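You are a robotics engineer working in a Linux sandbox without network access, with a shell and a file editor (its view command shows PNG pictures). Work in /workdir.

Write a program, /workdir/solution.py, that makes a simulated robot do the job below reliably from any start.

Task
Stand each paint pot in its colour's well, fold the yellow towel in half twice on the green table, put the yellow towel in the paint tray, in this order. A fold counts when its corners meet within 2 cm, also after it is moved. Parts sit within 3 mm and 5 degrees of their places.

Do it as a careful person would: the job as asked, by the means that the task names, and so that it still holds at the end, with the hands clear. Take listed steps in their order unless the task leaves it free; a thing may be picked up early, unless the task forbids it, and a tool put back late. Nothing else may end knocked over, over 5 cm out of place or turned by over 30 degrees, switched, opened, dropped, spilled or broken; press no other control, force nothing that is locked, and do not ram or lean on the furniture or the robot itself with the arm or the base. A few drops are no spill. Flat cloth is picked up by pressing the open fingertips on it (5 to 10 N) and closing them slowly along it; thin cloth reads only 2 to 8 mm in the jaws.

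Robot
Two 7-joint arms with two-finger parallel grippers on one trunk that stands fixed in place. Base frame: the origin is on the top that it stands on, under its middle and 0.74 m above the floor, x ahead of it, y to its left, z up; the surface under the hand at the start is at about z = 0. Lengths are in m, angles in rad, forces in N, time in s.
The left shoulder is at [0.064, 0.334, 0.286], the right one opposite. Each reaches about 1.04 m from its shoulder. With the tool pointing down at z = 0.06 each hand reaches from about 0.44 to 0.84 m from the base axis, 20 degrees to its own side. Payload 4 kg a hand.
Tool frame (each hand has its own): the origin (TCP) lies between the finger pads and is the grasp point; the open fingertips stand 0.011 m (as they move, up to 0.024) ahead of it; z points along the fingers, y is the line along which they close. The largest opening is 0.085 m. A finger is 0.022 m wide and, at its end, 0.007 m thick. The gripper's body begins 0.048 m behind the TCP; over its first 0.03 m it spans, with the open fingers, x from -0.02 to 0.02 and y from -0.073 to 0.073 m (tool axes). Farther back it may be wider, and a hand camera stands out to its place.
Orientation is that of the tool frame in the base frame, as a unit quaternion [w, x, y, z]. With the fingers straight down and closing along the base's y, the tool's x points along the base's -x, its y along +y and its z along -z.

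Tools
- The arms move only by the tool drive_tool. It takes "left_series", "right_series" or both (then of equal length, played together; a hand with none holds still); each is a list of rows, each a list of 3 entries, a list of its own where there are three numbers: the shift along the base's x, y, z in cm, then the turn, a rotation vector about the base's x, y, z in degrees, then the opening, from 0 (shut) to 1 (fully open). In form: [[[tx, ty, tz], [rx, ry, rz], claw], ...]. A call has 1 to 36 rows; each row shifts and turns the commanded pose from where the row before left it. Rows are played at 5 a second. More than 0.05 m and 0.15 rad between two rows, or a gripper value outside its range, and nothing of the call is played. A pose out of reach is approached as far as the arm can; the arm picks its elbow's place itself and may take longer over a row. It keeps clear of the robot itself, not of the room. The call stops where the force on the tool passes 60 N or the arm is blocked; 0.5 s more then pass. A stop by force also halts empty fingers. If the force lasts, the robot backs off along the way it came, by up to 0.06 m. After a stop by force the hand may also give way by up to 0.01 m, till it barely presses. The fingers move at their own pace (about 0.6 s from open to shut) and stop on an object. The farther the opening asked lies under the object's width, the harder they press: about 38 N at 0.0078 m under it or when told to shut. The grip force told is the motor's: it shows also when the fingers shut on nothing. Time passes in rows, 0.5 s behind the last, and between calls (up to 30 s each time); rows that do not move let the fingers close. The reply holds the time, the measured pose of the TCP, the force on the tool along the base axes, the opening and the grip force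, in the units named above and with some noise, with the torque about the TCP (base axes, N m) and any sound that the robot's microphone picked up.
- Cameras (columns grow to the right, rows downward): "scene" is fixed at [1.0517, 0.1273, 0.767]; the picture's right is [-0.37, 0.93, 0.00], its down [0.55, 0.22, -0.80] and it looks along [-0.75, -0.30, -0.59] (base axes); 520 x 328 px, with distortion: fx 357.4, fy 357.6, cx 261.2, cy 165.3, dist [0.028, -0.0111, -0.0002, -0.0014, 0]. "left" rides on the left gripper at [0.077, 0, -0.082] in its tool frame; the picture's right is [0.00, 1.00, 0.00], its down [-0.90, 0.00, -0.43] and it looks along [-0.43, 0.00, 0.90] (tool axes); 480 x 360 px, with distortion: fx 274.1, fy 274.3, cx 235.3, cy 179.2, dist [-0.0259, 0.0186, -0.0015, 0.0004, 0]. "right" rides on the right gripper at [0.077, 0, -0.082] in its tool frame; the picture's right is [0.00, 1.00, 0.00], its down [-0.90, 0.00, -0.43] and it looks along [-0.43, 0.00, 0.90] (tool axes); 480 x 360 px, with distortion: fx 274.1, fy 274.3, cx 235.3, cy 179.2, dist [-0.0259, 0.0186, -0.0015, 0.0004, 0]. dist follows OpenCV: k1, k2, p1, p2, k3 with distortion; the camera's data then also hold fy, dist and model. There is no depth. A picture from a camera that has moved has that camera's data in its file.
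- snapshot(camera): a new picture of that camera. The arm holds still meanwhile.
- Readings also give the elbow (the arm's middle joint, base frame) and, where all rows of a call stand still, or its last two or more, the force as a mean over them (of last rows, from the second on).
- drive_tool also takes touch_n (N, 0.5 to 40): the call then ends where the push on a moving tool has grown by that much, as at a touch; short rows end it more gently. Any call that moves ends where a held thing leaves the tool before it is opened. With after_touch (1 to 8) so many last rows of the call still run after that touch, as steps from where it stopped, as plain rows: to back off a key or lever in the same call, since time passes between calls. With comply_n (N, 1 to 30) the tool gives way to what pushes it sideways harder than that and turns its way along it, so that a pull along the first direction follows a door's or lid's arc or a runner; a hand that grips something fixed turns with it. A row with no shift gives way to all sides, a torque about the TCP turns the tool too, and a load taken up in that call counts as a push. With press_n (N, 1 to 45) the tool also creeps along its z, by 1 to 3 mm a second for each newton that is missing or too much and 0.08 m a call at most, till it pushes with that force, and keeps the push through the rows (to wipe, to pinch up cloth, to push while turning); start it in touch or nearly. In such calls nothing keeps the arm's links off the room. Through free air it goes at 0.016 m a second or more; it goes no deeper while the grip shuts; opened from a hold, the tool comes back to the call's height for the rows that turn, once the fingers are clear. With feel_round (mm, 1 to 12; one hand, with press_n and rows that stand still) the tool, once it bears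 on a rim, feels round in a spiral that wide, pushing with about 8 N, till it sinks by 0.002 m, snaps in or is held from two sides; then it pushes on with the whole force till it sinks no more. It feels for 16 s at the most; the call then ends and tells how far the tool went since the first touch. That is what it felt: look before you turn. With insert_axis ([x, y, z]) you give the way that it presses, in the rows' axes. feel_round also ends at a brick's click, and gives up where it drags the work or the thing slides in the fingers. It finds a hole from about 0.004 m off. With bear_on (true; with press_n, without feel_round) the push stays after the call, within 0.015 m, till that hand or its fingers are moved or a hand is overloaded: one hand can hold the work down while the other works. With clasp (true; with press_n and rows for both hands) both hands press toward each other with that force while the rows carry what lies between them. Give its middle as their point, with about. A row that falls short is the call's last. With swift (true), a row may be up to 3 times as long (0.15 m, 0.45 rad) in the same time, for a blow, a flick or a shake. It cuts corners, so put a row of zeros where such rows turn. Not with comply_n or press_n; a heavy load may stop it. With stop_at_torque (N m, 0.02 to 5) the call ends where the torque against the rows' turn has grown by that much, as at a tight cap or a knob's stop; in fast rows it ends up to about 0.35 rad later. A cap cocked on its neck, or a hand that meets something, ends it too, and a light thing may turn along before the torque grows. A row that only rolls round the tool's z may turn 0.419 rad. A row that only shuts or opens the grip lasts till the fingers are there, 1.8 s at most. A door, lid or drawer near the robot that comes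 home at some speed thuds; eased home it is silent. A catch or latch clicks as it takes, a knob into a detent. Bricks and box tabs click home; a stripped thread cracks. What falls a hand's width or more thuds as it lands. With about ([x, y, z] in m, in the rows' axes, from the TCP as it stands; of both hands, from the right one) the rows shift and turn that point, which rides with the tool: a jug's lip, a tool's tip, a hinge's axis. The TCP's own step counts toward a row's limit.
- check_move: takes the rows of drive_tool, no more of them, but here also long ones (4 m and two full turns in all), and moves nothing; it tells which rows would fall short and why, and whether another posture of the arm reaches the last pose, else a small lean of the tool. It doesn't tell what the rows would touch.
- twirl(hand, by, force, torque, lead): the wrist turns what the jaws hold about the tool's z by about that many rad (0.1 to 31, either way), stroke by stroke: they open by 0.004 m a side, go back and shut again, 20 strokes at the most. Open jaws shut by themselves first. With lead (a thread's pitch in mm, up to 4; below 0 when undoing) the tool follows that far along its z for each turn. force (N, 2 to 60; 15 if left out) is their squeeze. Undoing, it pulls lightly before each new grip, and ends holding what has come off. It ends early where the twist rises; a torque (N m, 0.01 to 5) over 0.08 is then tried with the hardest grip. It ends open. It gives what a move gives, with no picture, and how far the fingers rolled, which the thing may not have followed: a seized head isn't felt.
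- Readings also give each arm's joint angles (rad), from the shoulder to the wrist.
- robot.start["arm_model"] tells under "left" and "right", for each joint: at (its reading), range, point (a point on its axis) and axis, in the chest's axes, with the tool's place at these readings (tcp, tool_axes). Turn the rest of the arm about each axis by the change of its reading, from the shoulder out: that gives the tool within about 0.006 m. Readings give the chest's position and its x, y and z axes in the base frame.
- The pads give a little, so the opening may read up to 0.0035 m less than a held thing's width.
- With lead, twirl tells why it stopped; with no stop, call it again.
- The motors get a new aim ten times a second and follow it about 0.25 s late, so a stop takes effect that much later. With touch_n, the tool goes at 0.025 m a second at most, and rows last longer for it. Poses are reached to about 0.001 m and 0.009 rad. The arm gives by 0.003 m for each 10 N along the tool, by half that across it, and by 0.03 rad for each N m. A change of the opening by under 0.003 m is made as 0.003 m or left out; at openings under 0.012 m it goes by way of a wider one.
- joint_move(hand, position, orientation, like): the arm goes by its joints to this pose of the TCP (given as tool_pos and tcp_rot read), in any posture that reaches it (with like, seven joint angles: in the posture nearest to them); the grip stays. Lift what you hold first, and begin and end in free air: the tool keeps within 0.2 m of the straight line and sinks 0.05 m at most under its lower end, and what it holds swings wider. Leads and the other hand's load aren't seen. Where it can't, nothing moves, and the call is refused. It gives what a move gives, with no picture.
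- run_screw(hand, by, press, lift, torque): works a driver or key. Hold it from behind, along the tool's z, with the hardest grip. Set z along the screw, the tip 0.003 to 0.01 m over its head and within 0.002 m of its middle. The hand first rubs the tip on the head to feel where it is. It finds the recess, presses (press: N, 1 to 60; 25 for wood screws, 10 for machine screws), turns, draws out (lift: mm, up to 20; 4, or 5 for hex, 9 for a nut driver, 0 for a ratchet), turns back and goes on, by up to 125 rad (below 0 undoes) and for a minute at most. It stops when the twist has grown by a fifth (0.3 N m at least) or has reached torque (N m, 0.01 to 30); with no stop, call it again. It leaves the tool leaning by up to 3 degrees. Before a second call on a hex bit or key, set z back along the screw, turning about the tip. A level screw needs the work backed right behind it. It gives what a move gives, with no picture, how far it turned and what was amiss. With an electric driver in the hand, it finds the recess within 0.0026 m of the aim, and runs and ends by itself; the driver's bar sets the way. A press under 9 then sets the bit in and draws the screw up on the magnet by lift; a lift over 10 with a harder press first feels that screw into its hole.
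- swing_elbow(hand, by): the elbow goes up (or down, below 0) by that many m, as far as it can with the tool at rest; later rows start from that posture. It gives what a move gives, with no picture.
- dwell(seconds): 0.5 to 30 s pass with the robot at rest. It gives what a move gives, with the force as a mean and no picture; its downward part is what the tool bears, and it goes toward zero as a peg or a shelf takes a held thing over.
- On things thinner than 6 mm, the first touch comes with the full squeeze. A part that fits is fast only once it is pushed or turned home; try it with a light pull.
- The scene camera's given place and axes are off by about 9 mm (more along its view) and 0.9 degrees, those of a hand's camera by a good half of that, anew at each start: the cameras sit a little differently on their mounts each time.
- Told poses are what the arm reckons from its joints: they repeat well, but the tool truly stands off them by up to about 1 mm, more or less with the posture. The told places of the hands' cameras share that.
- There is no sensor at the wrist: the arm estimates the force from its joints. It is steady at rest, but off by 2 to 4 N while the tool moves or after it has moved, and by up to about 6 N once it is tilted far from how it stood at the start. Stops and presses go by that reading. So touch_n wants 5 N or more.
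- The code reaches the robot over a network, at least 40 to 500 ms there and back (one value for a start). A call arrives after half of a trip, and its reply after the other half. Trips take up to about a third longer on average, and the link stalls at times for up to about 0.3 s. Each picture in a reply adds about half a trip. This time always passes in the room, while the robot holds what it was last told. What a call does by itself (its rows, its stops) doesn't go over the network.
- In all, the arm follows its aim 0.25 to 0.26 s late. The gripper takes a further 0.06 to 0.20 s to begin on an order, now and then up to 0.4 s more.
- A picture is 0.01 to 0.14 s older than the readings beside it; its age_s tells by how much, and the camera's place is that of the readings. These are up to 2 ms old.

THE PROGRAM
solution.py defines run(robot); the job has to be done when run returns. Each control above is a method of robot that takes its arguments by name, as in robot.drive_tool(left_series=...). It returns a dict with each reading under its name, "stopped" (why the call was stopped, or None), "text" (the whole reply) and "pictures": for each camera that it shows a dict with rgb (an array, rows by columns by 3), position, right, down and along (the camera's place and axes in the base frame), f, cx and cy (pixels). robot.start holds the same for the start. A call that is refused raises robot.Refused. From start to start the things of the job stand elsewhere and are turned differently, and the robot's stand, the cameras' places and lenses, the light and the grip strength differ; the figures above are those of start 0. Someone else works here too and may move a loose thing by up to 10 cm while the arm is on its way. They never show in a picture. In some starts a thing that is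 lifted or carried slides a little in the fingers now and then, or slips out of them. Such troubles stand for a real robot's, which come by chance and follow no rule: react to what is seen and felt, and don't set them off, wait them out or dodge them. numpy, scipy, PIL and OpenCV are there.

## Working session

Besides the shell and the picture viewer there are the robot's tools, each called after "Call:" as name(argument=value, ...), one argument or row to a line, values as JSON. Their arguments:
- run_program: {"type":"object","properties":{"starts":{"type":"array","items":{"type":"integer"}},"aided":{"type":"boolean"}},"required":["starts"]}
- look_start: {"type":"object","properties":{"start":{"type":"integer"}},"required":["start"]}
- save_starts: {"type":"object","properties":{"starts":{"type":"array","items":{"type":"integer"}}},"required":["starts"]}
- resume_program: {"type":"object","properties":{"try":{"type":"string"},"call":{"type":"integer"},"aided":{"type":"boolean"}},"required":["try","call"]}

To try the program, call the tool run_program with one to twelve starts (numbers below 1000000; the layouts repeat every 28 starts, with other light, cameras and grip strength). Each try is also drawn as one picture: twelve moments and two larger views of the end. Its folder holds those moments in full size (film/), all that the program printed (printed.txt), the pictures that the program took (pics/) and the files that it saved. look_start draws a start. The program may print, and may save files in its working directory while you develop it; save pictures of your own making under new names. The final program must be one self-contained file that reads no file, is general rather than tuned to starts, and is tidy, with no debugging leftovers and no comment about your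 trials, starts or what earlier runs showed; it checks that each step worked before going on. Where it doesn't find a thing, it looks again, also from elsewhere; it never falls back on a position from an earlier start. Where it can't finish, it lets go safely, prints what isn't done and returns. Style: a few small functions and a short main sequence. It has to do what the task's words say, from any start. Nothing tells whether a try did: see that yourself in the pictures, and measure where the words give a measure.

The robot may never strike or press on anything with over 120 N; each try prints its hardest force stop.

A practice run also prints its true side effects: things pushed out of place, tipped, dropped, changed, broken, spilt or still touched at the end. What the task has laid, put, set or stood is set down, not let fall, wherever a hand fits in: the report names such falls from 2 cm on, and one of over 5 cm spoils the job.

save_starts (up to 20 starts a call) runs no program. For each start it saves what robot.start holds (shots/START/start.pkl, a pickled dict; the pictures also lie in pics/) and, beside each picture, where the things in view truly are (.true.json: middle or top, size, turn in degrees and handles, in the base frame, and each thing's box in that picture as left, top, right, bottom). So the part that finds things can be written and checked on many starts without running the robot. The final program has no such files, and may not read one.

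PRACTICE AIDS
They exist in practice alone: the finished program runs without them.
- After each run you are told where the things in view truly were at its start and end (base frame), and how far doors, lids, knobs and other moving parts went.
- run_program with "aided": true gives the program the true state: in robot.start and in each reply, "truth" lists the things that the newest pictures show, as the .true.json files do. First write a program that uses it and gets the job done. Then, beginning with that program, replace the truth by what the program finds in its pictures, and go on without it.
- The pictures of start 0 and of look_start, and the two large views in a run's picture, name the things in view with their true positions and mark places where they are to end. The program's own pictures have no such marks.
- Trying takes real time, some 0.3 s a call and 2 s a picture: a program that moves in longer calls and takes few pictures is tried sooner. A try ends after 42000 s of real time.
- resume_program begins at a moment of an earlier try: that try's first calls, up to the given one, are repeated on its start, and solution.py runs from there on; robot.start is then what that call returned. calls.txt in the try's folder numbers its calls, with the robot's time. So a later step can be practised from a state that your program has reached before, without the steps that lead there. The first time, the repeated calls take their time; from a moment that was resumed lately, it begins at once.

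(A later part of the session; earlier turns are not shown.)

```bash
cd /workdir; mkdir -p viz; python3 -c "
import pickle, numpy as np, cv2, json
for g in range(4):
  rows=[]
  ims=[]
  for i in range(g*9,min(28,g*9+9)):
    s=pickle.load(open(f'shots/{i}/start.pkl','rb'))
    im=s['pictures']['scene']['rgb'][:,:,::-1].copy()
    cv2.putText(im,str(i),(5,25),0,1,(0,0,255),2)
    ims.append(im)
  while len(ims)<9: ims.append(np.zeros_like(ims[0]))
  cv2.imwrite(f'viz/scenes{g}.png',np.vstack([np.hstack(ims[r*3:r*3+3]) for r in range(3)]))
for i in range(28):
    s=pickle.load(open(f'shots/{i}/start.pkl','rb'))
    t=json.load(open(f'shots/{i}/pics/000_scene.true.json'))['things']
    print(i,'L',s['left_tool_pos'],s['left_tcp_rot'],'R',s['right_tool_pos'],s['right_tcp_rot'], 'cam',s['pictures']['scene']['position'], s['chest position'])
    print('   pots',[(x['name'].split()[0],x['centre'][:2]) for x in t if 'pot' in x['name']])
    for x in t:
        if 'pot' not in x['name']: print('   ',{k:v for k,v in x.items() if k not in('box','corners')})
"
```

```text
0 L [0.374, -0.0403, 0.2483] [0.0, 0.001, 1.0, 0.0] R [0.1687, -0.6628, 0.347] [0.0, 0.0, 1.0, 0.0] cam [1.0517 0.1273 0.767 ] [-0.0001, 0.0, 0.2859]
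   pots [('yellow', [0.405, -0.467]), ('orange', [0.235, -0.465]), ('red', [0.33, -0.571]), ('pink', [0.148, -0.45]), ('purple', [0.463, -0.483]), ('blue', [0.374, -0.725]), ('teal', [0.205, -0.586]), ('green', [-0.043, -0.53]), ('black', [0.401, -0.38])]
    {'name': 'yellow towel', 'centre': [0.258, -0.171, 0.024], 'top_z': 0.087, 'own_corners': [[0.239, -0.29, 0.001], [0.306, -0.167, 0.001], [0.224, -0.055, 0.001], [0.139, -0.228, 0.001]], 'lies_open': 0.23}
    {'name': 'green table', 'top': [0.151, -0.2, 0.0], 'size': [1.18, 0.68], 'yaw': -90.0}
    {'name': 'paint tray', 'top': [0.286, 0.135, 0.005], 'size': [0.21, 0.338], 'yaw': 90.0}
    {'name': 'paint tray', 'centre': [0.286, 0.11, 0.013], 'size': [0.272, 0.35, 0.026], 'yaw': 90.0, 'tilt': 0, 'foot_top_z': [0.0, 0.026]}
1 L [0.5423, -0.0358, 0.2988] [0.001, 0.0, 1.0, 0.0] R [0.2081, -0.7822, 0.255] [0.0, 0.0, 1.0, -0.001] cam [ 0.9845 -0.5864  0.8493] [-0.0, -0.0001, 0.2857]
   pots [('yellow', [0.449, -0.435]), ('orange', [0.24, -0.523]), ('red', [0.236, -0.662]), ('pink', [0.328, -0.601]), ('purple', [0.445, -0.72]), ('blue', [0.256, -0.385]), ('teal', [0.12, -0.574]), ('green', [0.351, -0.737]), ('black', [0.165, -0.727])]
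    {'name': 'yellow towel', 'centre': [0.243, -0.219, 0.021], 'top_z': 0.07, 'own_corners': [[0.277, -0.342, 0.001], [0.295, -0.209, 0.001], [0.166, -0.125, 0.001], [0.218, -0.331, 0.001]], 'lies_open': 0.26}
    {'name': 'paint tray', 'top': [0.286, 0.135, 0.005], 'size': [0.21, 0.338], 'yaw': 90.0}
    {'name': 'folded orange shirt', 'centre': [0.279, -1.07, 0.031], 'size': [0.189, 0.229, 0.021], 'yaw': 91.0, 'tilt': 0, 'foot_top_z': [0.018, 0.043]}
    {'name': 'folded orange shirt', 'centre': [0.276, -1.074, 0.01], 'size': [0.189, 0.229, 0.021], 'yaw': 89.0, 'tilt': 0, 'foot_top_z': [-0.002, 0.022]}
    {'name': 'paint tray', 'centre': [0.286, 0.11, 0.013], 'size': [0.272, 0.35, 0.026], 'yaw': 90.0, 'tilt': 0, 'foot_top_z': [0.0, 0.026]}
2 L [0.3951, 0.373, 0.3415] [0.0, 0.0, 1.0, 0.0] R [0.3766, -0.0075, 0.2425] [0.0, 0.0, 1.0, 0.0] cam [1.0726 0.5451 0.7345] [-0.0, 0.0002, 0.2856]
   pots [('yellow', [0.399, -0.194]), ('orange', [0.343, -0.354]), ('red', [0.205, 0.041]), ('pink', [0.067, -0.205]), ('purple', [0.273, -0.142]), ('blue', [0.138, 0.034]), ('teal', [0.435, -0.259]), ('green', [0.153, -0.227]), ('black', [0.077, -0.124])]
    {'name': 'yellow towel', 'centre': [0.322, 0.134, 0.021], 'top_z': 0.07, 'own_corners': [[0.27, 0.015, 0.001], [0.369, 0.112, 0.001], [0.316, 0.27, 0.001], [0.267, 0.038, 0.001]], 'lies_open': 0.25}
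    {'name': 'green table', 'top': [0.151, 0.2, 0.0], 'size': [1.18, 0.68], 'yaw': -90.0}
    {'name': 'paint tray', 'top': [0.286, 0.535, 0.005], 'size': [0.21, 0.338], 'yaw': 90.0}
    {'name': 'paint tray', 'centre': [0.286, 0.51, 0.013], 'size': [0.272, 0.35, 0.026], 'yaw': 90.0, 'tilt': 0, 'foot_top_z': [0.0, 0.026]}
3 L [0.3728, -0.0495, 0.2796] [0.0, 0.0, 1.0, 0.0] R [0.2062, -0.7815, 0.2704] [0.0, 0.001, 1.0, 0.0] cam [ 0.8969 -0.5301  0.9393] [-0.0001, 0.0001, 0.2857]
   pots [('yellow', [0.438, -0.488]), ('orange', [0.264, -0.609]), ('red', [0.352, -0.596]), ('pink', [0.087, -0.505]), ('purple', [0.424, -0.589]), ('blue', [0.184, -0.558]), ('teal', [0.219, -0.426]), ('green', [0.335, -0.402]), ('black', [0.062, -0.598])]
    {'name': 'yellow towel', 'centre': [0.228, -0.175, 0.022], 'top_z': 0.079, 'own_corners': [[0.235, -0.297, 0.001], [0.276, -0.164, 0.001], [0.188, -0.057, 0.001], [0.143, -0.253, 0.001]], 'lies_open': 0.25}
    {'name': 'green table', 'top': [0.151, -0.2, 0.0], 'size': [1.18, 0.68], 'yaw': -90.0}
    {'name': 'paint tray', 'top': [0.286, 0.135, 0.005], 'size': [0.21, 0.338], 'yaw': 90.0}
    {'name': 'paint tray', 'centre': [0.286, 0.11, 0.013], 'size': [0.272, 0.35, 0.026], 'yaw': 90.0, 'tilt': 0, 'foot_top_z': [0.0, 0.026]}
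    {'name': 'folded orange shirt', 'centre': [0.279, -1.07, 0.031], 'size': [0.189, 0.229, 0.021], 'yaw': 91.0, 'tilt': 0, 'foot_top_z': [0.018, 0.043]}
    {'name': 'folded orange shirt', 'centre': [0.276, -1.074, 0.01], 'size': [0.189, 0.229, 0.021], 'yaw': 89.0, 'tilt': 0, 'foot_top_z': [-0.002, 0.022]}
4 L [0.5354, -0.0917, 0.2574] [0.0, 0.0, 1.0, -0.001] R [0.0674, -0.8053, 0.3046] [0.0, 0.0, 1.0, 0.0] cam [ 0.6618 -1.107   1.2288] [-0.0, 0.0001, 0.2857]
   pots [('yellow', [0.165, -0.624]), ('orange', [0.369, -0.354]), ('red', [0.298, -0.61]), ('pink', [0.169, -0.542]), ('purple', [0.358, -0.698]), ('blue', [0.361, -0.499]), ('teal', [0.445, -0.515]), ('green', [0.072, -0.687]), ('black', [0.301, -0.46])]
    {'name': 'yellow towel', 'centre': [0.206, -0.203, 0.021], 'top_z': 0.071, 'own_corners': [[0.163, -0.323, 0.001], [0.256, -0.227, 0.001], [0.224, -0.072, 0.001], [0.086, -0.245, 0.001]], 'lies_open': 0.26}
    {'name': 'paint tray', 'top': [0.286, 0.135, 0.005], 'size': [0.21, 0.338], 'yaw': 90.0}
    {'name': 'paint tray', 'centre': [0.286, 0.11, 0.013], 'size': [0.272, 0.35, 0.026], 'yaw': 90.0, 'tilt': 0, 'foot_top_z': [0.0, 0.026]}
    {'name': 'folded orange shirt', 'centre': [0.279, -1.07, 0.031], 'size': [0.189, 0.229, 0.021], 'yaw': 91.0, 'tilt': 0, 'foot_top_z': [0.018, 0.043]}
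5 L [0.5402, -0.0571, 0.2994] [-0.001, 0.0, 1.0, 0.0] R [0.1685, -0.6626, 0.3453] [0.0, 0.0, 1.0, 0.0] cam [ 0.9449 -0.6667  0.8425] [-0.0, 0.0, 0.286]
   pots [('yellow', [0.369, -0.648]), ('orange', [0.358, -0.532]), ('red', [0.138, -0.622]), ('pink', [0.062, -0.524]), ('purple', [0.449, -0.59]), ('blue', [0.231, -0.624]), ('teal', [0.256, -0.389]), ('green', [0.241, -0.55]), ('black', [0.371, -0.439])]
    {'name': 'yellow towel', 'centre': [0.283, -0.225, 0.023], 'top_z': 0.082, 'own_corners': [[0.27, -0.358, 0.001], [0.337, -0.225, 0.001], [0.255, -0.1, 0.001], [0.178, -0.272, 0.001]], 'lies_open': 0.24}
    {'name': 'green table', 'top': [0.151, -0.2, 0.0], 'size': [1.18, 0.68], 'yaw': -90.0}
    {'name': 'paint tray', 'top': [0.286, 0.135, 0.005], 'size': [0.21, 0.338], 'yaw': 90.0}
    {'name': 'paint tray', 'centre': [0.286, 0.11, 0.013], 'size': [0.272, 0.35, 0.026], 'yaw': 90.0, 'tilt': 0, 'foot_top_z': [0.0, 0.026]}
6 L [0.4411, 0.1275, 0.3302] [-0.001, 0.0, 1.0, 0.0] R [0.4303, -0.1625, 0.3063] [0.0, 0.0, 1.0, 0.0] cam [1.3209 0.0616 1.184 ] [0.0, 0.0001, 0.2858]
   pots [('yellow', [0.006, -0.095]), ('orange', [0.113, 0.059]), ('red', [0.169, -0.231]), ('pink', [-0.054, -0.223]), ('purple', [0.092, -0.13]), ('blue', [0.293, -0.108]), ('teal', [0.236, -0.163]), ('green', [-0.077, -0.066]), ('black', [0.178, -0.316])]
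    {'name': 'yellow towel', 'centre': [0.351, 0.049, 0.022], 'top_z': 0.074, 'own_corners': [[0.23, 0.019, 0.001], [0.368, 0.0, 0.001], [0.448, 0.126, 0.001], [0.26, 0.1, 0.001]], 'lies_open': 0.24}
    {'name': 'green table', 'top': [0.248, 0.176, 0.0], 'size': [1.18, 0.68], 'yaw': -135.0}
    {'name': 'paint tray', 'top': [0.58, 0.318, 0.005], 'size': [0.21, 0.338], 'yaw': 45.0}
    {'name': 'paint tray', 'centre': [0.563, 0.3, 0.013], 'size': [0.272, 0.35, 0.026], 'yaw': 45.0, 'tilt': 0, 'foot_top_z': [0.0, 0.026]}
7 L [0.5406, -0.0536, 0.3065] [0.0, 0.0, 1.0, 0.0] R [0.4719, -0.5611, 0.2584] [0.0, 0.0, 1.0, 0.0] cam [ 1.1166 -0.0053  0.716 ] [-0.0001, 0.0001, 0.2859]
   pots [('yellow', [0.456, -0.402]), ('orange', [0.391, -0.581]), ('red', [0.372, -0.352]), ('pink', [0.249, -0.689]), ('purple', [0.338, -0.469]), ('blue', [0.16, -0.522]), ('teal', [0.038, -0.58]), ('green', [0.046, -0.694]), ('black', [0.163, -0.365])]
    {'name': 'yellow towel', 'centre': [0.258, -0.259, 0.021], 'top_z': 0.073, 'own_corners': [[0.228, -0.379, 0.001], [0.316, -0.27, 0.001], [0.281, -0.14, 0.001], [0.169, -0.27, 0.001]], 'lies_open': 0.24}
    {'name': 'green table', 'top': [0.151, -0.2, 0.0], 'size': [1.18, 0.68], 'yaw': -90.0}
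    {'name': 'paint tray', 'top': [0.286, 0.135, 0.005], 'size': [0.21, 0.338], 'yaw': 90.0}
    {'name': 'paint tray', 'centre': [0.286, 0.11, 0.013], 'size': [0.272, 0.35, 0.026], 'yaw': 90.0, 'tilt': 0, 'foot_top_z': [0.0, 0.026]}
8 L [0.4708, 0.4152, 0.3329] [0.001, 0.001, 1.0, 0.001] R [0.3767, -0.0037, 0.2589] [0.0, 0.001, 1.0, 0.0] cam [ 0.8055 -0.1672  1.0187] [0.0001, -0.0, 0.2859]
   pots [('yellow', [0.36, -0.145]), ('orange', [0.361, -0.069]), ('red', [0.278, -0.28]), ('pink', [0.067, -0.169]), ('purple', [0.117, -0.235]), ('blue', [0.427, -0.254]), ('teal', [0.395, 0.039]), ('green', [0.103, -0.003]), ('black', [0.33, 0.014])]
    {'name': 'yellow towel', 'centre': [0.325, 0.135, 0.023], 'top_z': 0.084, 'own_corners': [[0.292, 0.024, 0.001], [0.373, 0.123, 0.001], [0.312, 0.259, 0.001], [0.202, 0.066, 0.001]], 'lies_open': 0.26}
    {'name': 'green table', 'top': [0.151, 0.2, 0.0], 'size': [1.18, 0.68], 'yaw': -90.0}
    {'name': 'paint tray', 'top': [0.286, 0.535, 0.005], 'size': [0.21, 0.338], 'yaw': 90.0}
    {'name': 'paint tray', 'centre': [0.286, 0.51, 0.013], 'size': [0.272, 0.35, 0.026], 'yaw': 90.0, 'tilt': 0, 'foot_top_z': [0.0, 0.026]}
9 L [0.5405, -0.057, 0.2875] [0.0, 0.0, 1.0, 0.0] R [0.0616, -0.6768, 0.3273] [0.0, 0.001, 1.0, 0.0] cam [ 0.6596 -0.9758  0.8524] [0.0001, 0.0, 0.2859]
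   pots [('yellow', [0.381, -0.569]), ('orange', [0.265, -0.616]), ('red', [0.264, -0.401]), ('pink', [0.137, -0.543]), ('purple', [0.381, -0.733]), ('blue', [0.153, -0.705]), ('teal', [0.364, -0.637]), ('green', [0.148, -0.432]), ('black', [0.027, -0.553])]
    {'name': 'yellow towel', 'centre': [0.204, -0.199, 0.022], 'top_z': 0.081, 'own_corners': [[0.194, -0.337, 0.001], [0.252, -0.198, 0.001], [0.155, -0.095, 0.001], [0.127, -0.241, 0.001]], 'lies_open': 0.22}
    {'name': 'paint tray', 'top': [0.286, 0.135, 0.005], 'size': [0.21, 0.338], 'yaw': 90.0}
    {'name': 'paint tray', 'centre': [0.286, 0.11, 0.013], 'size': [0.272, 0.35, 0.026], 'yaw': 90.0, 'tilt': 0, 'foot_top_z': [0.0, 0.026]}
10 L [0.3748, -0.0333, 0.2524] [0.0, 0.0, 1.0, 0.0] R [0.2076, -0.7812, 0.2652] [0.0, 0.0, 1.0, 0.0] cam [ 0.526  -0.9982  0.8797] [-0.0, 0.0001, 0.2859]
   pots [('yellow', [0.242, -0.597]), ('orange', [0.449, -0.527]), ('red', [0.449, -0.461]), ('pink', [0.343, -0.46]), ('purple', [0.181, -0.547]), ('blue', [0.123, -0.653]), ('teal', [0.41, -0.602]), ('green', [0.108, -0.434]), ('black', [0.393, -0.709])]
    {'name': 'yellow towel', 'centre': [0.272, -0.275, 0.023], 'top_z': 0.079, 'own_corners': [[0.292, -0.394, 0.001], [0.327, -0.255, 0.001], [0.206, -0.165, 0.001], [0.199, -0.353, 0.001]], 'lies_open': 0.26}
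    {'name': 'green table', 'top': [0.151, -0.2, 0.0], 'size': [1.18, 0.68], 'yaw': -90.0}
    {'name': 'paint tray', 'top': [0.286, 0.135, 0.005], 'size': [0.21, 0.338], 'yaw': 90.0}
    {'name': 'paint tray', 'centre': [0.286, 0.11, 0.013], 'size': [0.272, 0.35, 0.026], 'yaw': 90.0, 'tilt': 0, 'foot_top_z': [0.0, 0.026]}
    {'name': 'folded orange shirt', 'centre': [0.279, -1.07, 0.031], 'size': [0.189, 0.229, 0.021], 'yaw': 91.0, 'tilt': 0, 'foot_top_z': [0.018, 0.043]}
    {'name': 'folded orange shirt', 'centre': [0.276, -1.074, 0.01], 'size': [0.189, 0.229, 0.021], 'yaw': 89.0, 'tilt': 0, 'foot_top_z': [-0.002, 0.022]}
11 L [0.3729, -0.052, 0.244] [0.0, -0.001, 1.0, 0.0] R [0.372, -0.5784, 0.3424] [0.0, 0.0, 1.0, 0.001] cam [ 1.0017 -0.55    0.7942] [-0.0, -0.0001, 0.2859]
   pots [('yellow', [0.162, -0.326]), ('orange', [0.275, -0.507]), ('red', [0.126, -0.562]), ('pink', [0.19, -0.589]), ('purple', [0.27, -0.415]), ('blue', [0.323, -0.36]), ('teal', [0.378, -0.373]), ('green', [0.214, -0.483]), ('black', [0.373, -0.557])]
    {'name': 'yellow towel', 'centre': [0.287, -0.172, 0.021], 'top_z': 0.084, 'own_corners': [[0.248, -0.305, 0.002], [0.349, -0.189, 0.001], [0.295, -0.052, 0.001], [0.143, -0.161, 0.001]], 'lies_open': 0.29}
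    {'name': 'green table', 'top': [0.151, -0.15, 0.0], 'size': [1.18, 0.68], 'yaw': -90.0}
    {'name': 'paint tray', 'top': [0.286, 0.185, 0.005], 'size': [0.21, 0.338], 'yaw': 90.0}
    {'name': 'paint tray', 'centre': [0.286, 0.16, 0.013], 'size': [0.272, 0.35, 0.026], 'yaw': 90.0, 'tilt': 0, 'foot_top_z': [0.0, 0.026]}
12 L [0.4959, 0.3727, 0.2779] [0.001, 0.0, 1.0, 0.0] R [0.3738, -0.0458, 0.3186] [0.0, 0.0, 1.0, 0.0] cam [ 0.7809 -0.1651  1.0932] [-0.0001, 0.0001, 0.2857]
   pots [('yellow', [0.132, 0.147]), ('orange', [-0.151, -0.059]), ('red', [0.081, -0.134]), ('pink', [-0.014, 0.159]), ('purple', [0.169, -0.135]), ('blue', [0.046, 0.208]), ('teal', [0.117, -0.064]), ('green', [0.37, -0.029]), ('black', [0.128, -0.207])]
    {'name': 'yellow towel', 'centre': [0.276, 0.181, 0.019], 'top_z': 0.065, 'own_corners': [[0.232, 0.052, 0.001], [0.322, 0.146, 0.001], [0.285, 0.294, 0.002], [0.181, 0.122, 0.001]], 'lies_open': 0.28}
    {'name': 'green table', 'top': [0.248, 0.247, 0.0], 'size': [1.18, 0.68], 'yaw': -135.0}
    {'name': 'paint tray', 'top': [0.58, 0.388, 0.005], 'size': [0.21, 0.338], 'yaw': 45.0}
    {'name': 'paint tray', 'centre': [0.563, 0.371, 0.013], 'size': [0.272, 0.35, 0.026], 'yaw': 45.0, 'tilt': 0, 'foot_top_z': [0.0, 0.026]}
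13 L [0.4525, -0.0813, 0.3306] [0.0, 0.0, 1.0, 0.0] R [0.1676, -0.6624, 0.3479] [0.001, 0.0, 1.0, 0.0] cam [1.0068 0.0904 0.8721] [-0.0002, 0.0002, 0.2858]
   pots [('yellow', [0.373, -0.308]), ('orange', [0.149, -0.303]), ('red', [0.207, -0.6]), ('pink', [0.361, -0.431]), ('purple', [0.293, -0.627]), ('blue', [0.286, -0.325]), ('teal', [0.444, -0.556]), ('green', [0.172, -0.531]), ('black', [0.0, -0.554])]
    {'name': 'yellow towel', 'centre': [0.207, -0.152, 0.022], 'top_z': 0.075, 'own_corners': [[0.244, -0.279, 0.001], [0.255, -0.134, 0.001], [0.157, -0.035, 0.001], [0.093, -0.2, 0.001]], 'lies_open': 0.23}
    {'name': 'paint tray', 'top': [0.286, 0.185, 0.005], 'size': [0.21, 0.338], 'yaw': 90.0}
    {'name': 'paint tray', 'centre': [0.286, 0.16, 0.013], 'size': [0.272, 0.35, 0.026], 'yaw': 90.0, 'tilt': 0, 'foot_top_z': [0.0, 0.026]}
14 L [0.3763, -0.0032, 0.2551] [0.0, 0.0, 1.0, 0.0] R [0.0643, -0.8016, 0.2903] [0.0, 0.0, 1.0, 0.0] cam [ 0.8816 -0.5558  0.9375] [-0.0, -0.0002, 0.2858]
   pots [('yellow', [0.452, -0.594]), ('orange', [0.186, -0.423]), ('red', [0.444, -0.397]), ('pink', [0.119, -0.554]), ('purple', [0.19, -0.734]), ('blue', [0.341, -0.729]), ('teal', [0.242, -0.523]), ('green', [0.187, -0.584]), ('black', [0.455, -0.467])]
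    {'name': 'yellow towel', 'centre': [0.306, -0.305, 0.024], 'top_z': 0.072, 'own_corners': [[0.279, -0.43, 0.001], [0.346, -0.306, 0.001], [0.277, -0.188, 0.001], [0.213, -0.348, 0.001]], 'lies_open': 0.21}
    {'name': 'green table', 'top': [0.151, -0.2, 0.0], 'size': [1.18, 0.68], 'yaw': -90.0}
    {'name': 'paint tray', 'top': [0.286, 0.135, 0.005], 'size': [0.21, 0.338], 'yaw': 90.0}
    {'name': 'paint tray', 'centre': [0.286, 0.11, 0.013], 'size': [0.272, 0.35, 0.026], 'yaw': 90.0, 'tilt': 0, 'foot_top_z': [0.0, 0.026]}
    {'name': 'folded orange shirt', 'centre': [0.279, -1.07, 0.031], 'size': [0.189, 0.229, 0.021], 'yaw': 91.0, 'tilt': 0, 'foot_top_z': [0.018, 0.043]}
    {'name': 'folded orange shirt', 'centre': [0.276, -1.074, 0.01], 'size': [0.189, 0.229, 0.021], 'yaw': 89.0, 'tilt': 0, 'foot_top_z': [-0.002, 0.022]}
15 L [0.3729, -0.0484, 0.3333] [0.0, 0.0, 1.0, -0.001] R [0.0648, -0.8011, 0.2398] [0.0, 0.0, 1.0, 0.0] cam [ 0.9312 -0.6675  1.353 ] [-0.0, -0.0001, 0.2858]
   pots [('yellow', [0.317, -0.434]), ('orange', [0.144, -0.506]), ('red', [0.34, -0.521]), ('pink', [0.033, -0.429]), ('purple', [0.299, -0.651]), ('blue', [0.36, -0.582]), ('teal', [0.072, -0.574]), ('green', [0.194, -0.614]), ('black', [0.112, -0.651])]
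    {'name': 'yellow towel', 'centre': [0.251, -0.197, 0.02], 'top_z': 0.072, 'own_corners': [[0.212, -0.323, 0.001], [0.312, -0.217, 0.001], [0.255, -0.065, 0.001], [0.129, -0.248, 0.001]], 'lies_open': 0.29}
    {'name': 'green table', 'top': [0.151, -0.2, 0.0], 'size': [1.18, 0.68], 'yaw': -90.0}
    {'name': 'paint tray', 'top': [0.286, 0.135, 0.005], 'size': [0.21, 0.338], 'yaw': 90.0}
    {'name': 'paint tray', 'centre': [0.286, 0.11, 0.013], 'size': [0.272, 0.35, 0.026], 'yaw': 90.0, 'tilt': 0, 'foot_top_z': [0.0, 0.026]}
    {'name': 'folded orange shirt', 'centre': [0.279, -1.07, 0.031], 'size': [0.189, 0.229, 0.021], 'yaw': 91.0, 'tilt': 0, 'foot_top_z': [0.018, 0.043]}
    {'name': 'folded orange shirt', 'centre': [0.276, -1.074, 0.01], 'size': [0.189, 0.229, 0.021], 'yaw': 89.0, 'tilt': 0, 'foot_top_z': [-0.002, 0.022]}
16 L [0.3693, -0.0734, 0.3422] [0.001, 0.0, 1.0, -0.001] R [0.0617, -0.6759, 0.3479] [-0.001, 0.0, 1.0, 0.001] cam [ 0.8263 -0.5362  1.0255] [-0.0, 0.0001, 0.2857]
   pots [('yellow', [0.186, -0.617]), ('orange', [0.37, -0.363]), ('red', [0.301, -0.406]), ('pink', [0.383, -0.457]), ('purple', [0.221, -0.558]), ('blue', [0.023, -0.421]), ('teal', [0.183, -0.438]), ('green', [0.302, -0.713]), ('black', [0.429, -0.717])]
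    {'name': 'yellow towel', 'centre': [0.261, -0.227, 0.018], 'top_z': 0.058, 'own_corners': [[0.311, -0.35, 0.001], [0.325, -0.22, 0.001], [0.221, -0.122, 0.001], [0.174, -0.295, 0.001]], 'lies_open': 0.28}
    {'name': 'green table', 'top': [0.151, -0.2, 0.0], 'size': [1.18, 0.68], 'yaw': -90.0}
    {'name': 'paint tray', 'top': [0.286, 0.135, 0.005], 'size': [0.21, 0.338], 'yaw': 90.0}
    {'name': 'paint tray', 'centre': [0.286, 0.11, 0.013], 'size': [0.272, 0.35, 0.026], 'yaw': 90.0, 'tilt': 0, 'foot_top_z': [0.0, 0.026]}
17 L [0.369, -0.0715, 0.3479] [0.0, 0.0, 1.0, 0.0] R [0.2069, -0.7814, 0.2724] [0.0, 0.0, 1.0, 0.0] cam [ 1.3856 -0.4492  0.946 ] [-0.0, 0.0, 0.2856]
   pots [('yellow', [0.432, -0.476]), ('orange', [0.293, -0.686]), ('red', [0.391, -0.407]), ('pink', [0.223, -0.436]), ('purple', [0.452, -0.536]), ('blue', [0.212, -0.549]), ('teal', [0.381, -0.673]), ('green', [0.108, -0.412]), ('black', [0.19, -0.689])]
    {'name': 'yellow towel', 'centre': [0.217, -0.186, 0.02], 'top_z': 0.08, 'own_corners': [[0.19, -0.312, 0.001], [0.269, -0.195, 0.001], [0.199, -0.067, 0.001], [0.114, -0.241, 0.001]], 'lies_open': 0.26}
    {'name': 'paint tray', 'top': [0.286, 0.135, 0.005], 'size': [0.21, 0.338], 'yaw': 90.0}
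    {'name': 'folded orange shirt', 'centre': [0.279, -1.07, 0.031], 'size': [0.189, 0.229, 0.021], 'yaw': 91.0, 'tilt': 0, 'foot_top_z': [0.018, 0.043]}
    {'name': 'paint tray', 'centre': [0.286, 0.11, 0.013], 'size': [0.272, 0.35, 0.026], 'yaw': 90.0, 'tilt': 0, 'foot_top_z': [0.0, 0.026]}
    {'name': 'folded orange shirt', 'centre': [0.276, -1.074, 0.01], 'size': [0.189, 0.229, 0.021], 'yaw': 89.0, 'tilt': 0, 'foot_top_z': [-0.002, 0.022]}
18 L [0.406, 0.3612, 0.3341] [0.0, -0.002, 1.0, -0.002] R [0.3732, -0.0512, 0.3423] [0.0, 0.001, 1.0, -0.001] cam [0.9556 0.2817 0.9645] [0.0002, -0.0001, 0.2858]
   pots [('yellow', [0.463, 0.013]), ('orange', [0.333, -0.206]), ('red', [0.351, -0.323]), ('pink', [0.312, -0.002]), ('purple', [0.415, -0.155]), ('blue', [0.218, -0.249]), ('teal', [0.236, -0.137]), ('green', [0.094, 0.056]), ('black', [0.134, -0.056])]
    {'name': 'yellow towel', 'centre': [0.307, 0.124, 0.023], 'top_z': 0.082, 'own_corners': [[0.267, 0.007, 0.001], [0.355, 0.106, 0.001], [0.307, 0.251, 0.001], [0.201, 0.105, 0.001]], 'lies_open': 0.25}
    {'name': 'green table', 'top': [0.151, 0.2, 0.0], 'size': [1.18, 0.68], 'yaw': -90.0}
    {'name': 'paint tray', 'top': [0.286, 0.535, 0.005], 'size': [0.21, 0.338], 'yaw': 90.0}
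    {'name': 'paint tray', 'centre': [0.286, 0.51, 0.013], 'size': [0.272, 0.35, 0.026], 'yaw': 90.0, 'tilt': 0, 'foot_top_z': [0.0, 0.026]}
19 L [0.4589, 0.5067, 0.317] [0.001, 0.0, 1.0, 0.0] R [0.4579, -0.0453, 0.254] [0.0, 0.0, 1.0, 0.0] cam [1.2193 0.6438 1.0714] [-0.0001, -0.0002, 0.2859]
   pots [('yellow', [0.453, -0.144]), ('orange', [0.375, -0.148]), ('red', [0.347, -0.06]), ('pink', [-0.065, -0.101]), ('purple', [0.199, -0.165]), ('blue', [0.209, 0.024]), ('teal', [0.004, -0.113]), ('green', [0.074, 0.061]), ('black', [0.423, -0.028])]
    {'name': 'yellow towel', 'centre': [0.236, 0.218, 0.022], 'top_z': 0.068, 'own_corners': [[0.21, 0.091, 0.001], [0.293, 0.215, 0.001], [0.219, 0.333, 0.001], [0.148, 0.165, 0.005]], 'lies_open': 0.23}
    {'name': 'paint tray', 'top': [0.286, 0.535, 0.005], 'size': [0.21, 0.338], 'yaw': 90.0}
    {'name': 'paint tray', 'centre': [0.286, 0.51, 0.013], 'size': [0.272, 0.35, 0.026], 'yaw': 90.0, 'tilt': 0, 'foot_top_z': [0.0, 0.026]}
20 L [0.5436, -0.0012, 0.3055] [0.001, 0.0, 1.0, -0.001] R [0.2087, -0.7815, 0.2582] [0.0, 0.0, 1.0, 0.0] cam [ 1.1023 -0.0765  0.7672] [-0.0, 0.0, 0.2857]
   pots [('yellow', [0.444, -0.589]), ('orange', [0.174, -0.543]), ('red', [0.2, -0.636]), ('pink', [0.248, -0.545]), ('purple', [0.364, -0.67]), ('blue', [0.267, -0.436]), ('teal', [0.399, -0.364]), ('green', [0.198, -0.425]), ('black', [0.137, -0.618])]
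    {'name': 'yellow towel', 'centre': [0.212, -0.212, 0.019], 'top_z': 0.076, 'own_corners': [[0.162, -0.332, 0.001], [0.269, -0.232, 0.001], [0.218, -0.092, 0.001], [0.082, -0.201, 0.001]], 'lies_open': 0.26}
    {'name': 'paint tray', 'top': [0.286, 0.135, 0.005], 'size': [0.21, 0.338], 'yaw': 90.0}
    {'name': 'folded orange shirt', 'centre': [0.279, -1.07, 0.031], 'size': [0.189, 0.229, 0.021], 'yaw': 91.0, 'tilt': 0, 'foot_top_z': [0.018, 0.043]}
    {'name': 'folded orange shirt', 'centre': [0.276, -1.074, 0.01], 'size': [0.189, 0.229, 0.021], 'yaw': 89.0, 'tilt': 0, 'foot_top_z': [-0.002, 0.022]}
    {'name': 'paint tray', 'centre': [0.286, 0.11, 0.013], 'size': [0.272, 0.35, 0.026], 'yaw': 90.0, 'tilt': 0, 'foot_top_z': [0.0, 0.026]}
21 L [0.4583, 0.5967, 0.2536] [0.0, 0.001, 1.0, 0.0] R [0.3759, -0.0204, 0.3317] [0.0, 0.0, 1.0, 0.0] cam [ 0.9177 -0.2933  1.3412] [-0.0, 0.0002, 0.286]
   pots [('yellow', [0.179, -0.108]), ('orange', [0.443, -0.221]), ('red', [0.462, 0.071]), ('pink', [0.385, -0.013]), ('purple', [0.418, -0.092]), ('blue', [0.379, -0.255]), ('teal', [0.085, -0.171]), ('green', [0.264, -0.148]), ('black', [0.235, 0.009])]
    {'name': 'yellow towel', 'centre': [0.262, 0.204, 0.02], 'top_z': 0.076, 'own_corners': [[0.226, 0.075, 0.001], [0.319, 0.185, 0.001], [0.283, 0.359, 0.001], [0.172, 0.17, 0.001]], 'lies_open': 0.3}
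    {'name': 'paint tray', 'top': [0.286, 0.535, 0.005], 'size': [0.21, 0.338], 'yaw': 90.0}
    {'name': 'paint tray', 'centre': [0.286, 0.51, 0.013], 'size': [0.272, 0.35, 0.026], 'yaw': 90.0, 'tilt': 0, 'foot_top_z': [0.0, 0.026]}
22 L [0.5406, -0.0513, 0.3195] [0.0, 0.001, 1.0, 0.0] R [0.2043, -0.7811, 0.2815] [0.0, 0.001, 1.0, 0.0] cam [ 0.4896 -0.8683  1.0195] [0.0001, 0.0001, 0.2857]
   pots [('yellow', [0.149, -0.632]), ('orange', [0.228, -0.404]), ('red', [0.439, -0.585]), ('pink', [0.209, -0.709]), ('purple', [0.398, -0.404]), ('blue', [0.269, -0.654]), ('teal', [0.238, -0.47]), ('green', [0.324, -0.561]), ('black', [0.171, -0.559])]
    {'name': 'yellow towel', 'centre': [0.213, -0.246, 0.022], 'top_z': 0.066, 'own_corners': [[0.248, -0.372, 0.001], [0.202, -0.223, 0.001], [0.161, -0.114, 0.001], [0.102, -0.241, 0.001]], 'lies_open': 0.24}
    {'name': 'green table', 'top': [0.151, -0.2, 0.0], 'size': [1.18, 0.68], 'yaw': -90.0}
    {'name': 'paint tray', 'top': [0.286, 0.135, 0.005], 'size': [0.21, 0.338], 'yaw': 90.0}
    {'name': 'folded orange shirt', 'centre': [0.279, -1.07, 0.031], 'size': [0.189, 0.229, 0.021], 'yaw': 91.0, 'tilt': 0, 'foot_top_z': [0.018, 0.043]}
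    {'name': 'folded orange shirt', 'centre': [0.276, -1.074, 0.01], 'size': [0.189, 0.229, 0.021], 'yaw': 89.0, 'tilt': 0, 'foot_top_z': [-0.002, 0.022]}
    {'name': 'paint tray', 'centre': [0.286, 0.11, 0.013], 'size': [0.272, 0.35, 0.026], 'yaw': 90.0, 'tilt': 0, 'foot_top_z': [0.0, 0.026]}
23 L [0.486, 0.4034, 0.252] [0.0, 0.0, 1.0, 0.0] R [0.3763, -0.0218, 0.3184] [0.001, 0.001, 1.0, 0.0] cam [ 1.1342 -0.9665  1.2676] [-0.0, -0.0, 0.2859]
   pots [('yellow', [0.077, -0.168]), ('orange', [0.375, 0.036]), ('red', [0.102, -0.046]), ('pink', [0.258, -0.281]), ('purple', [0.269, -0.06]), ('blue', [0.326, -0.208]), ('teal', [0.444, 0.012]), ('green', [0.314, -0.143]), ('black', [0.399, -0.25])]
    {'name': 'yellow towel', 'centre': [0.232, 0.125, 0.02], 'top_z': 0.085, 'own_corners': [[0.197, -0.008, 0.001], [0.285, 0.11, 0.001], [0.213, 0.235, 0.001], [0.09, 0.123, 0.001]], 'lies_open': 0.28}
    {'name': 'green table', 'top': [0.151, 0.2, 0.0], 'size': [1.18, 0.68], 'yaw': -90.0}
    {'name': 'paint tray', 'top': [0.286, 0.535, 0.005], 'size': [0.21, 0.338], 'yaw': 90.0}
    {'name': 'paint tray', 'centre': [0.286, 0.51, 0.013], 'size': [0.272, 0.35, 0.026], 'yaw': 90.0, 'tilt': 0, 'foot_top_z': [0.0, 0.026]}
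24 L [0.5215, 0.4506, 0.2527] [0.0, 0.002, 1.0, 0.0] R [0.3718, -0.0583, 0.3048] [0.0, 0.0, 1.0, 0.0] cam [0.4711 1.0854 0.796 ] [-0.0, 0.0001, 0.2856]
   pots [('yellow', [0.082, -0.035]), ('orange', [0.159, -0.208]), ('red', [0.17, -0.108]), ('pink', [0.107, -0.136]), ('purple', [0.331, -0.345]), ('blue', [0.017, -0.126]), ('teal', [0.35, -0.235]), ('green', [0.141, -0.303]), ('black', [0.254, -0.042])]
    {'name': 'yellow towel', 'centre': [0.215, 0.22, 0.021], 'top_z': 0.062, 'own_corners': [[0.182, 0.098, 0.001], [0.265, 0.205, 0.001], [0.209, 0.343, 0.001], [0.174, 0.138, 0.003]], 'lies_open': 0.24}
    {'name': 'green table', 'top': [0.151, 0.2, 0.0], 'size': [1.18, 0.68], 'yaw': -90.0}
    {'name': 'paint tray', 'top': [0.286, 0.535, 0.005], 'size': [0.21, 0.338], 'yaw': 90.0}
    {'name': 'paint tray', 'centre': [0.286, 0.51, 0.013], 'size': [0.272, 0.35, 0.026], 'yaw': 90.0, 'tilt': 0, 'foot_top_z': [0.0, 0.026]}
25 L [0.3743, -0.0377, 0.2481] [0.0, 0.0, 1.0, 0.0] R [0.2075, -0.782, 0.276] [0.0, 0.0, 1.0, 0.0] cam [ 1.1339 -0.0817  1.2558] [-0.0001, -0.0001, 0.2857]
   pots [('yellow', [0.424, -0.654]), ('orange', [0.397, -0.72]), ('red', [0.282, -0.555]), ('pink', [0.06, -0.521]), ('purple', [0.213, -0.511]), ('blue', [0.408, -0.423]), ('teal', [0.21, -0.597]), ('green', [0.381, -0.569]), ('black', [0.452, -0.488])]
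    {'name': 'yellow towel', 'centre': [0.323, -0.284, 0.022], 'top_z': 0.074, 'own_corners': [[0.32, -0.408, 0.001], [0.375, -0.277, 0.001], [0.283, -0.162, 0.001], [0.205, -0.342, 0.001]], 'lies_open': 0.25}
    {'name': 'green table', 'top': [0.151, -0.2, 0.0], 'size': [1.18, 0.68], 'yaw': -90.0}
    {'name': 'paint tray', 'top': [0.286, 0.135, 0.005], 'size': [0.21, 0.338], 'yaw': 90.0}
    {'name': 'paint tray', 'centre': [0.286, 0.11, 0.013], 'size': [0.272, 0.35, 0.026], 'yaw': 90.0, 'tilt': 0, 'foot_top_z': [0.0, 0.026]}
    {'name': 'folded orange shirt', 'centre': [0.279, -1.07, 0.031], 'size': [0.189, 0.229, 0.021], 'yaw': 91.0, 'tilt': 0, 'foot_top_z': [0.018, 0.043]}
    {'name': 'folded orange shirt', 'centre': [0.276, -1.074, 0.01], 'size': [0.189, 0.229, 0.021], 'yaw': 89.0, 'tilt': 0, 'foot_top_z': [-0.002, 0.022]}
26 L [0.5399, -0.064, 0.3236] [0.0, 0.0, 1.0, 0.0] R [0.0641, -0.8013, 0.269] [0.0, 0.0, 1.0, 0.001] cam [ 0.4539 -0.9997  0.9302] [-0.0, 0.0, 0.2856]
   pots [('yellow', [0.245, -0.679]), ('orange', [0.072, -0.441]), ('red', [0.401, -0.576]), ('pink', [0.09, -0.609]), ('purple', [0.233, -0.417]), ('blue', [0.296, -0.474]), ('teal', [0.166, -0.45]), ('green', [0.418, -0.371]), ('black', [0.368, -0.703])]
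    {'name': 'yellow towel', 'centre': [0.264, -0.255, 0.019], 'top_z': 0.071, 'own_corners': [[0.23, -0.387, 0.001], [0.313, -0.277, 0.001], [0.253, -0.126, 0.004], [0.146, -0.252, 0.001]], 'lies_open': 0.28}
    {'name': 'green table', 'top': [0.151, -0.2, 0.0], 'size': [1.18, 0.68], 'yaw': -90.0}
    {'name': 'paint tray', 'top': [0.286, 0.135, 0.005], 'size': [0.21, 0.338], 'yaw': 90.0}
    {'name': 'folded orange shirt', 'centre': [0.279, -1.07, 0.031], 'size': [0.189, 0.229, 0.021], 'yaw': 91.0, 'tilt': 0, 'foot_top_z': [0.018, 0.043]}
    {'name': 'paint tray', 'centre': [0.286, 0.11, 0.013], 'size': [0.272, 0.35, 0.026], 'yaw': 90.0, 'tilt': 0, 'foot_top_z': [0.0, 0.026]}
    {'name': 'folded orange shirt', 'centre': [0.276, -1.074, 0.01], 'size': [0.189, 0.229, 0.021], 'yaw': 89.0, 'tilt': 0, 'foot_top_z': [-0.002, 0.022]}
27 L [0.453, -0.0777, 0.3481] [0.0, 0.0, 1.0, 0.0] R [0.0649, -0.8024, 0.3019] [0.0, 0.0, 1.0, 0.0] cam [ 0.8625 -0.5108  1.0009] [0.0001, 0.0002, 0.2858]
   pots [('yellow', [0.246, -0.743]), ('orange', [0.134, -0.61]), ('red', [0.474, -0.562]), ('pink', [0.186, -0.689]), ('purple', [0.407, -0.448]), ('blue', [0.041, -0.505]), ('teal', [0.15, -0.35]), ('green', [0.217, -0.564]), ('black', [0.301, -0.572])]
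    {'name': 'yellow towel', 'centre': [0.245, -0.243, 0.025], 'top_z': 0.079, 'own_corners': [[0.186, -0.343, 0.001], [0.29, -0.253, 0.001], [0.253, -0.119, 0.001], [0.113, -0.267, 0.001]], 'lies_open': 0.23}
    {'name': 'green table', 'top': [0.151, -0.2, 0.0], 'size': [1.18, 0.68], 'yaw': -90.0}
    {'name': 'paint tray', 'top': [0.286, 0.135, 0.005], 'size': [0.21, 0.338], 'yaw': 90.0}
    {'name': 'paint tray', 'centre': [0.286, 0.11, 0.013], 'size': [0.272, 0.35, 0.026], 'yaw': 90.0, 'tilt': 0, 'foot_top_z': [0.0, 0.026]}
    {'name': 'folded orange shirt', 'centre': [0.279, -1.07, 0.031], 'size': [0.189, 0.229, 0.021], 'yaw': 91.0, 'tilt': 0, 'foot_top_z': [0.018, 0.043]}
```

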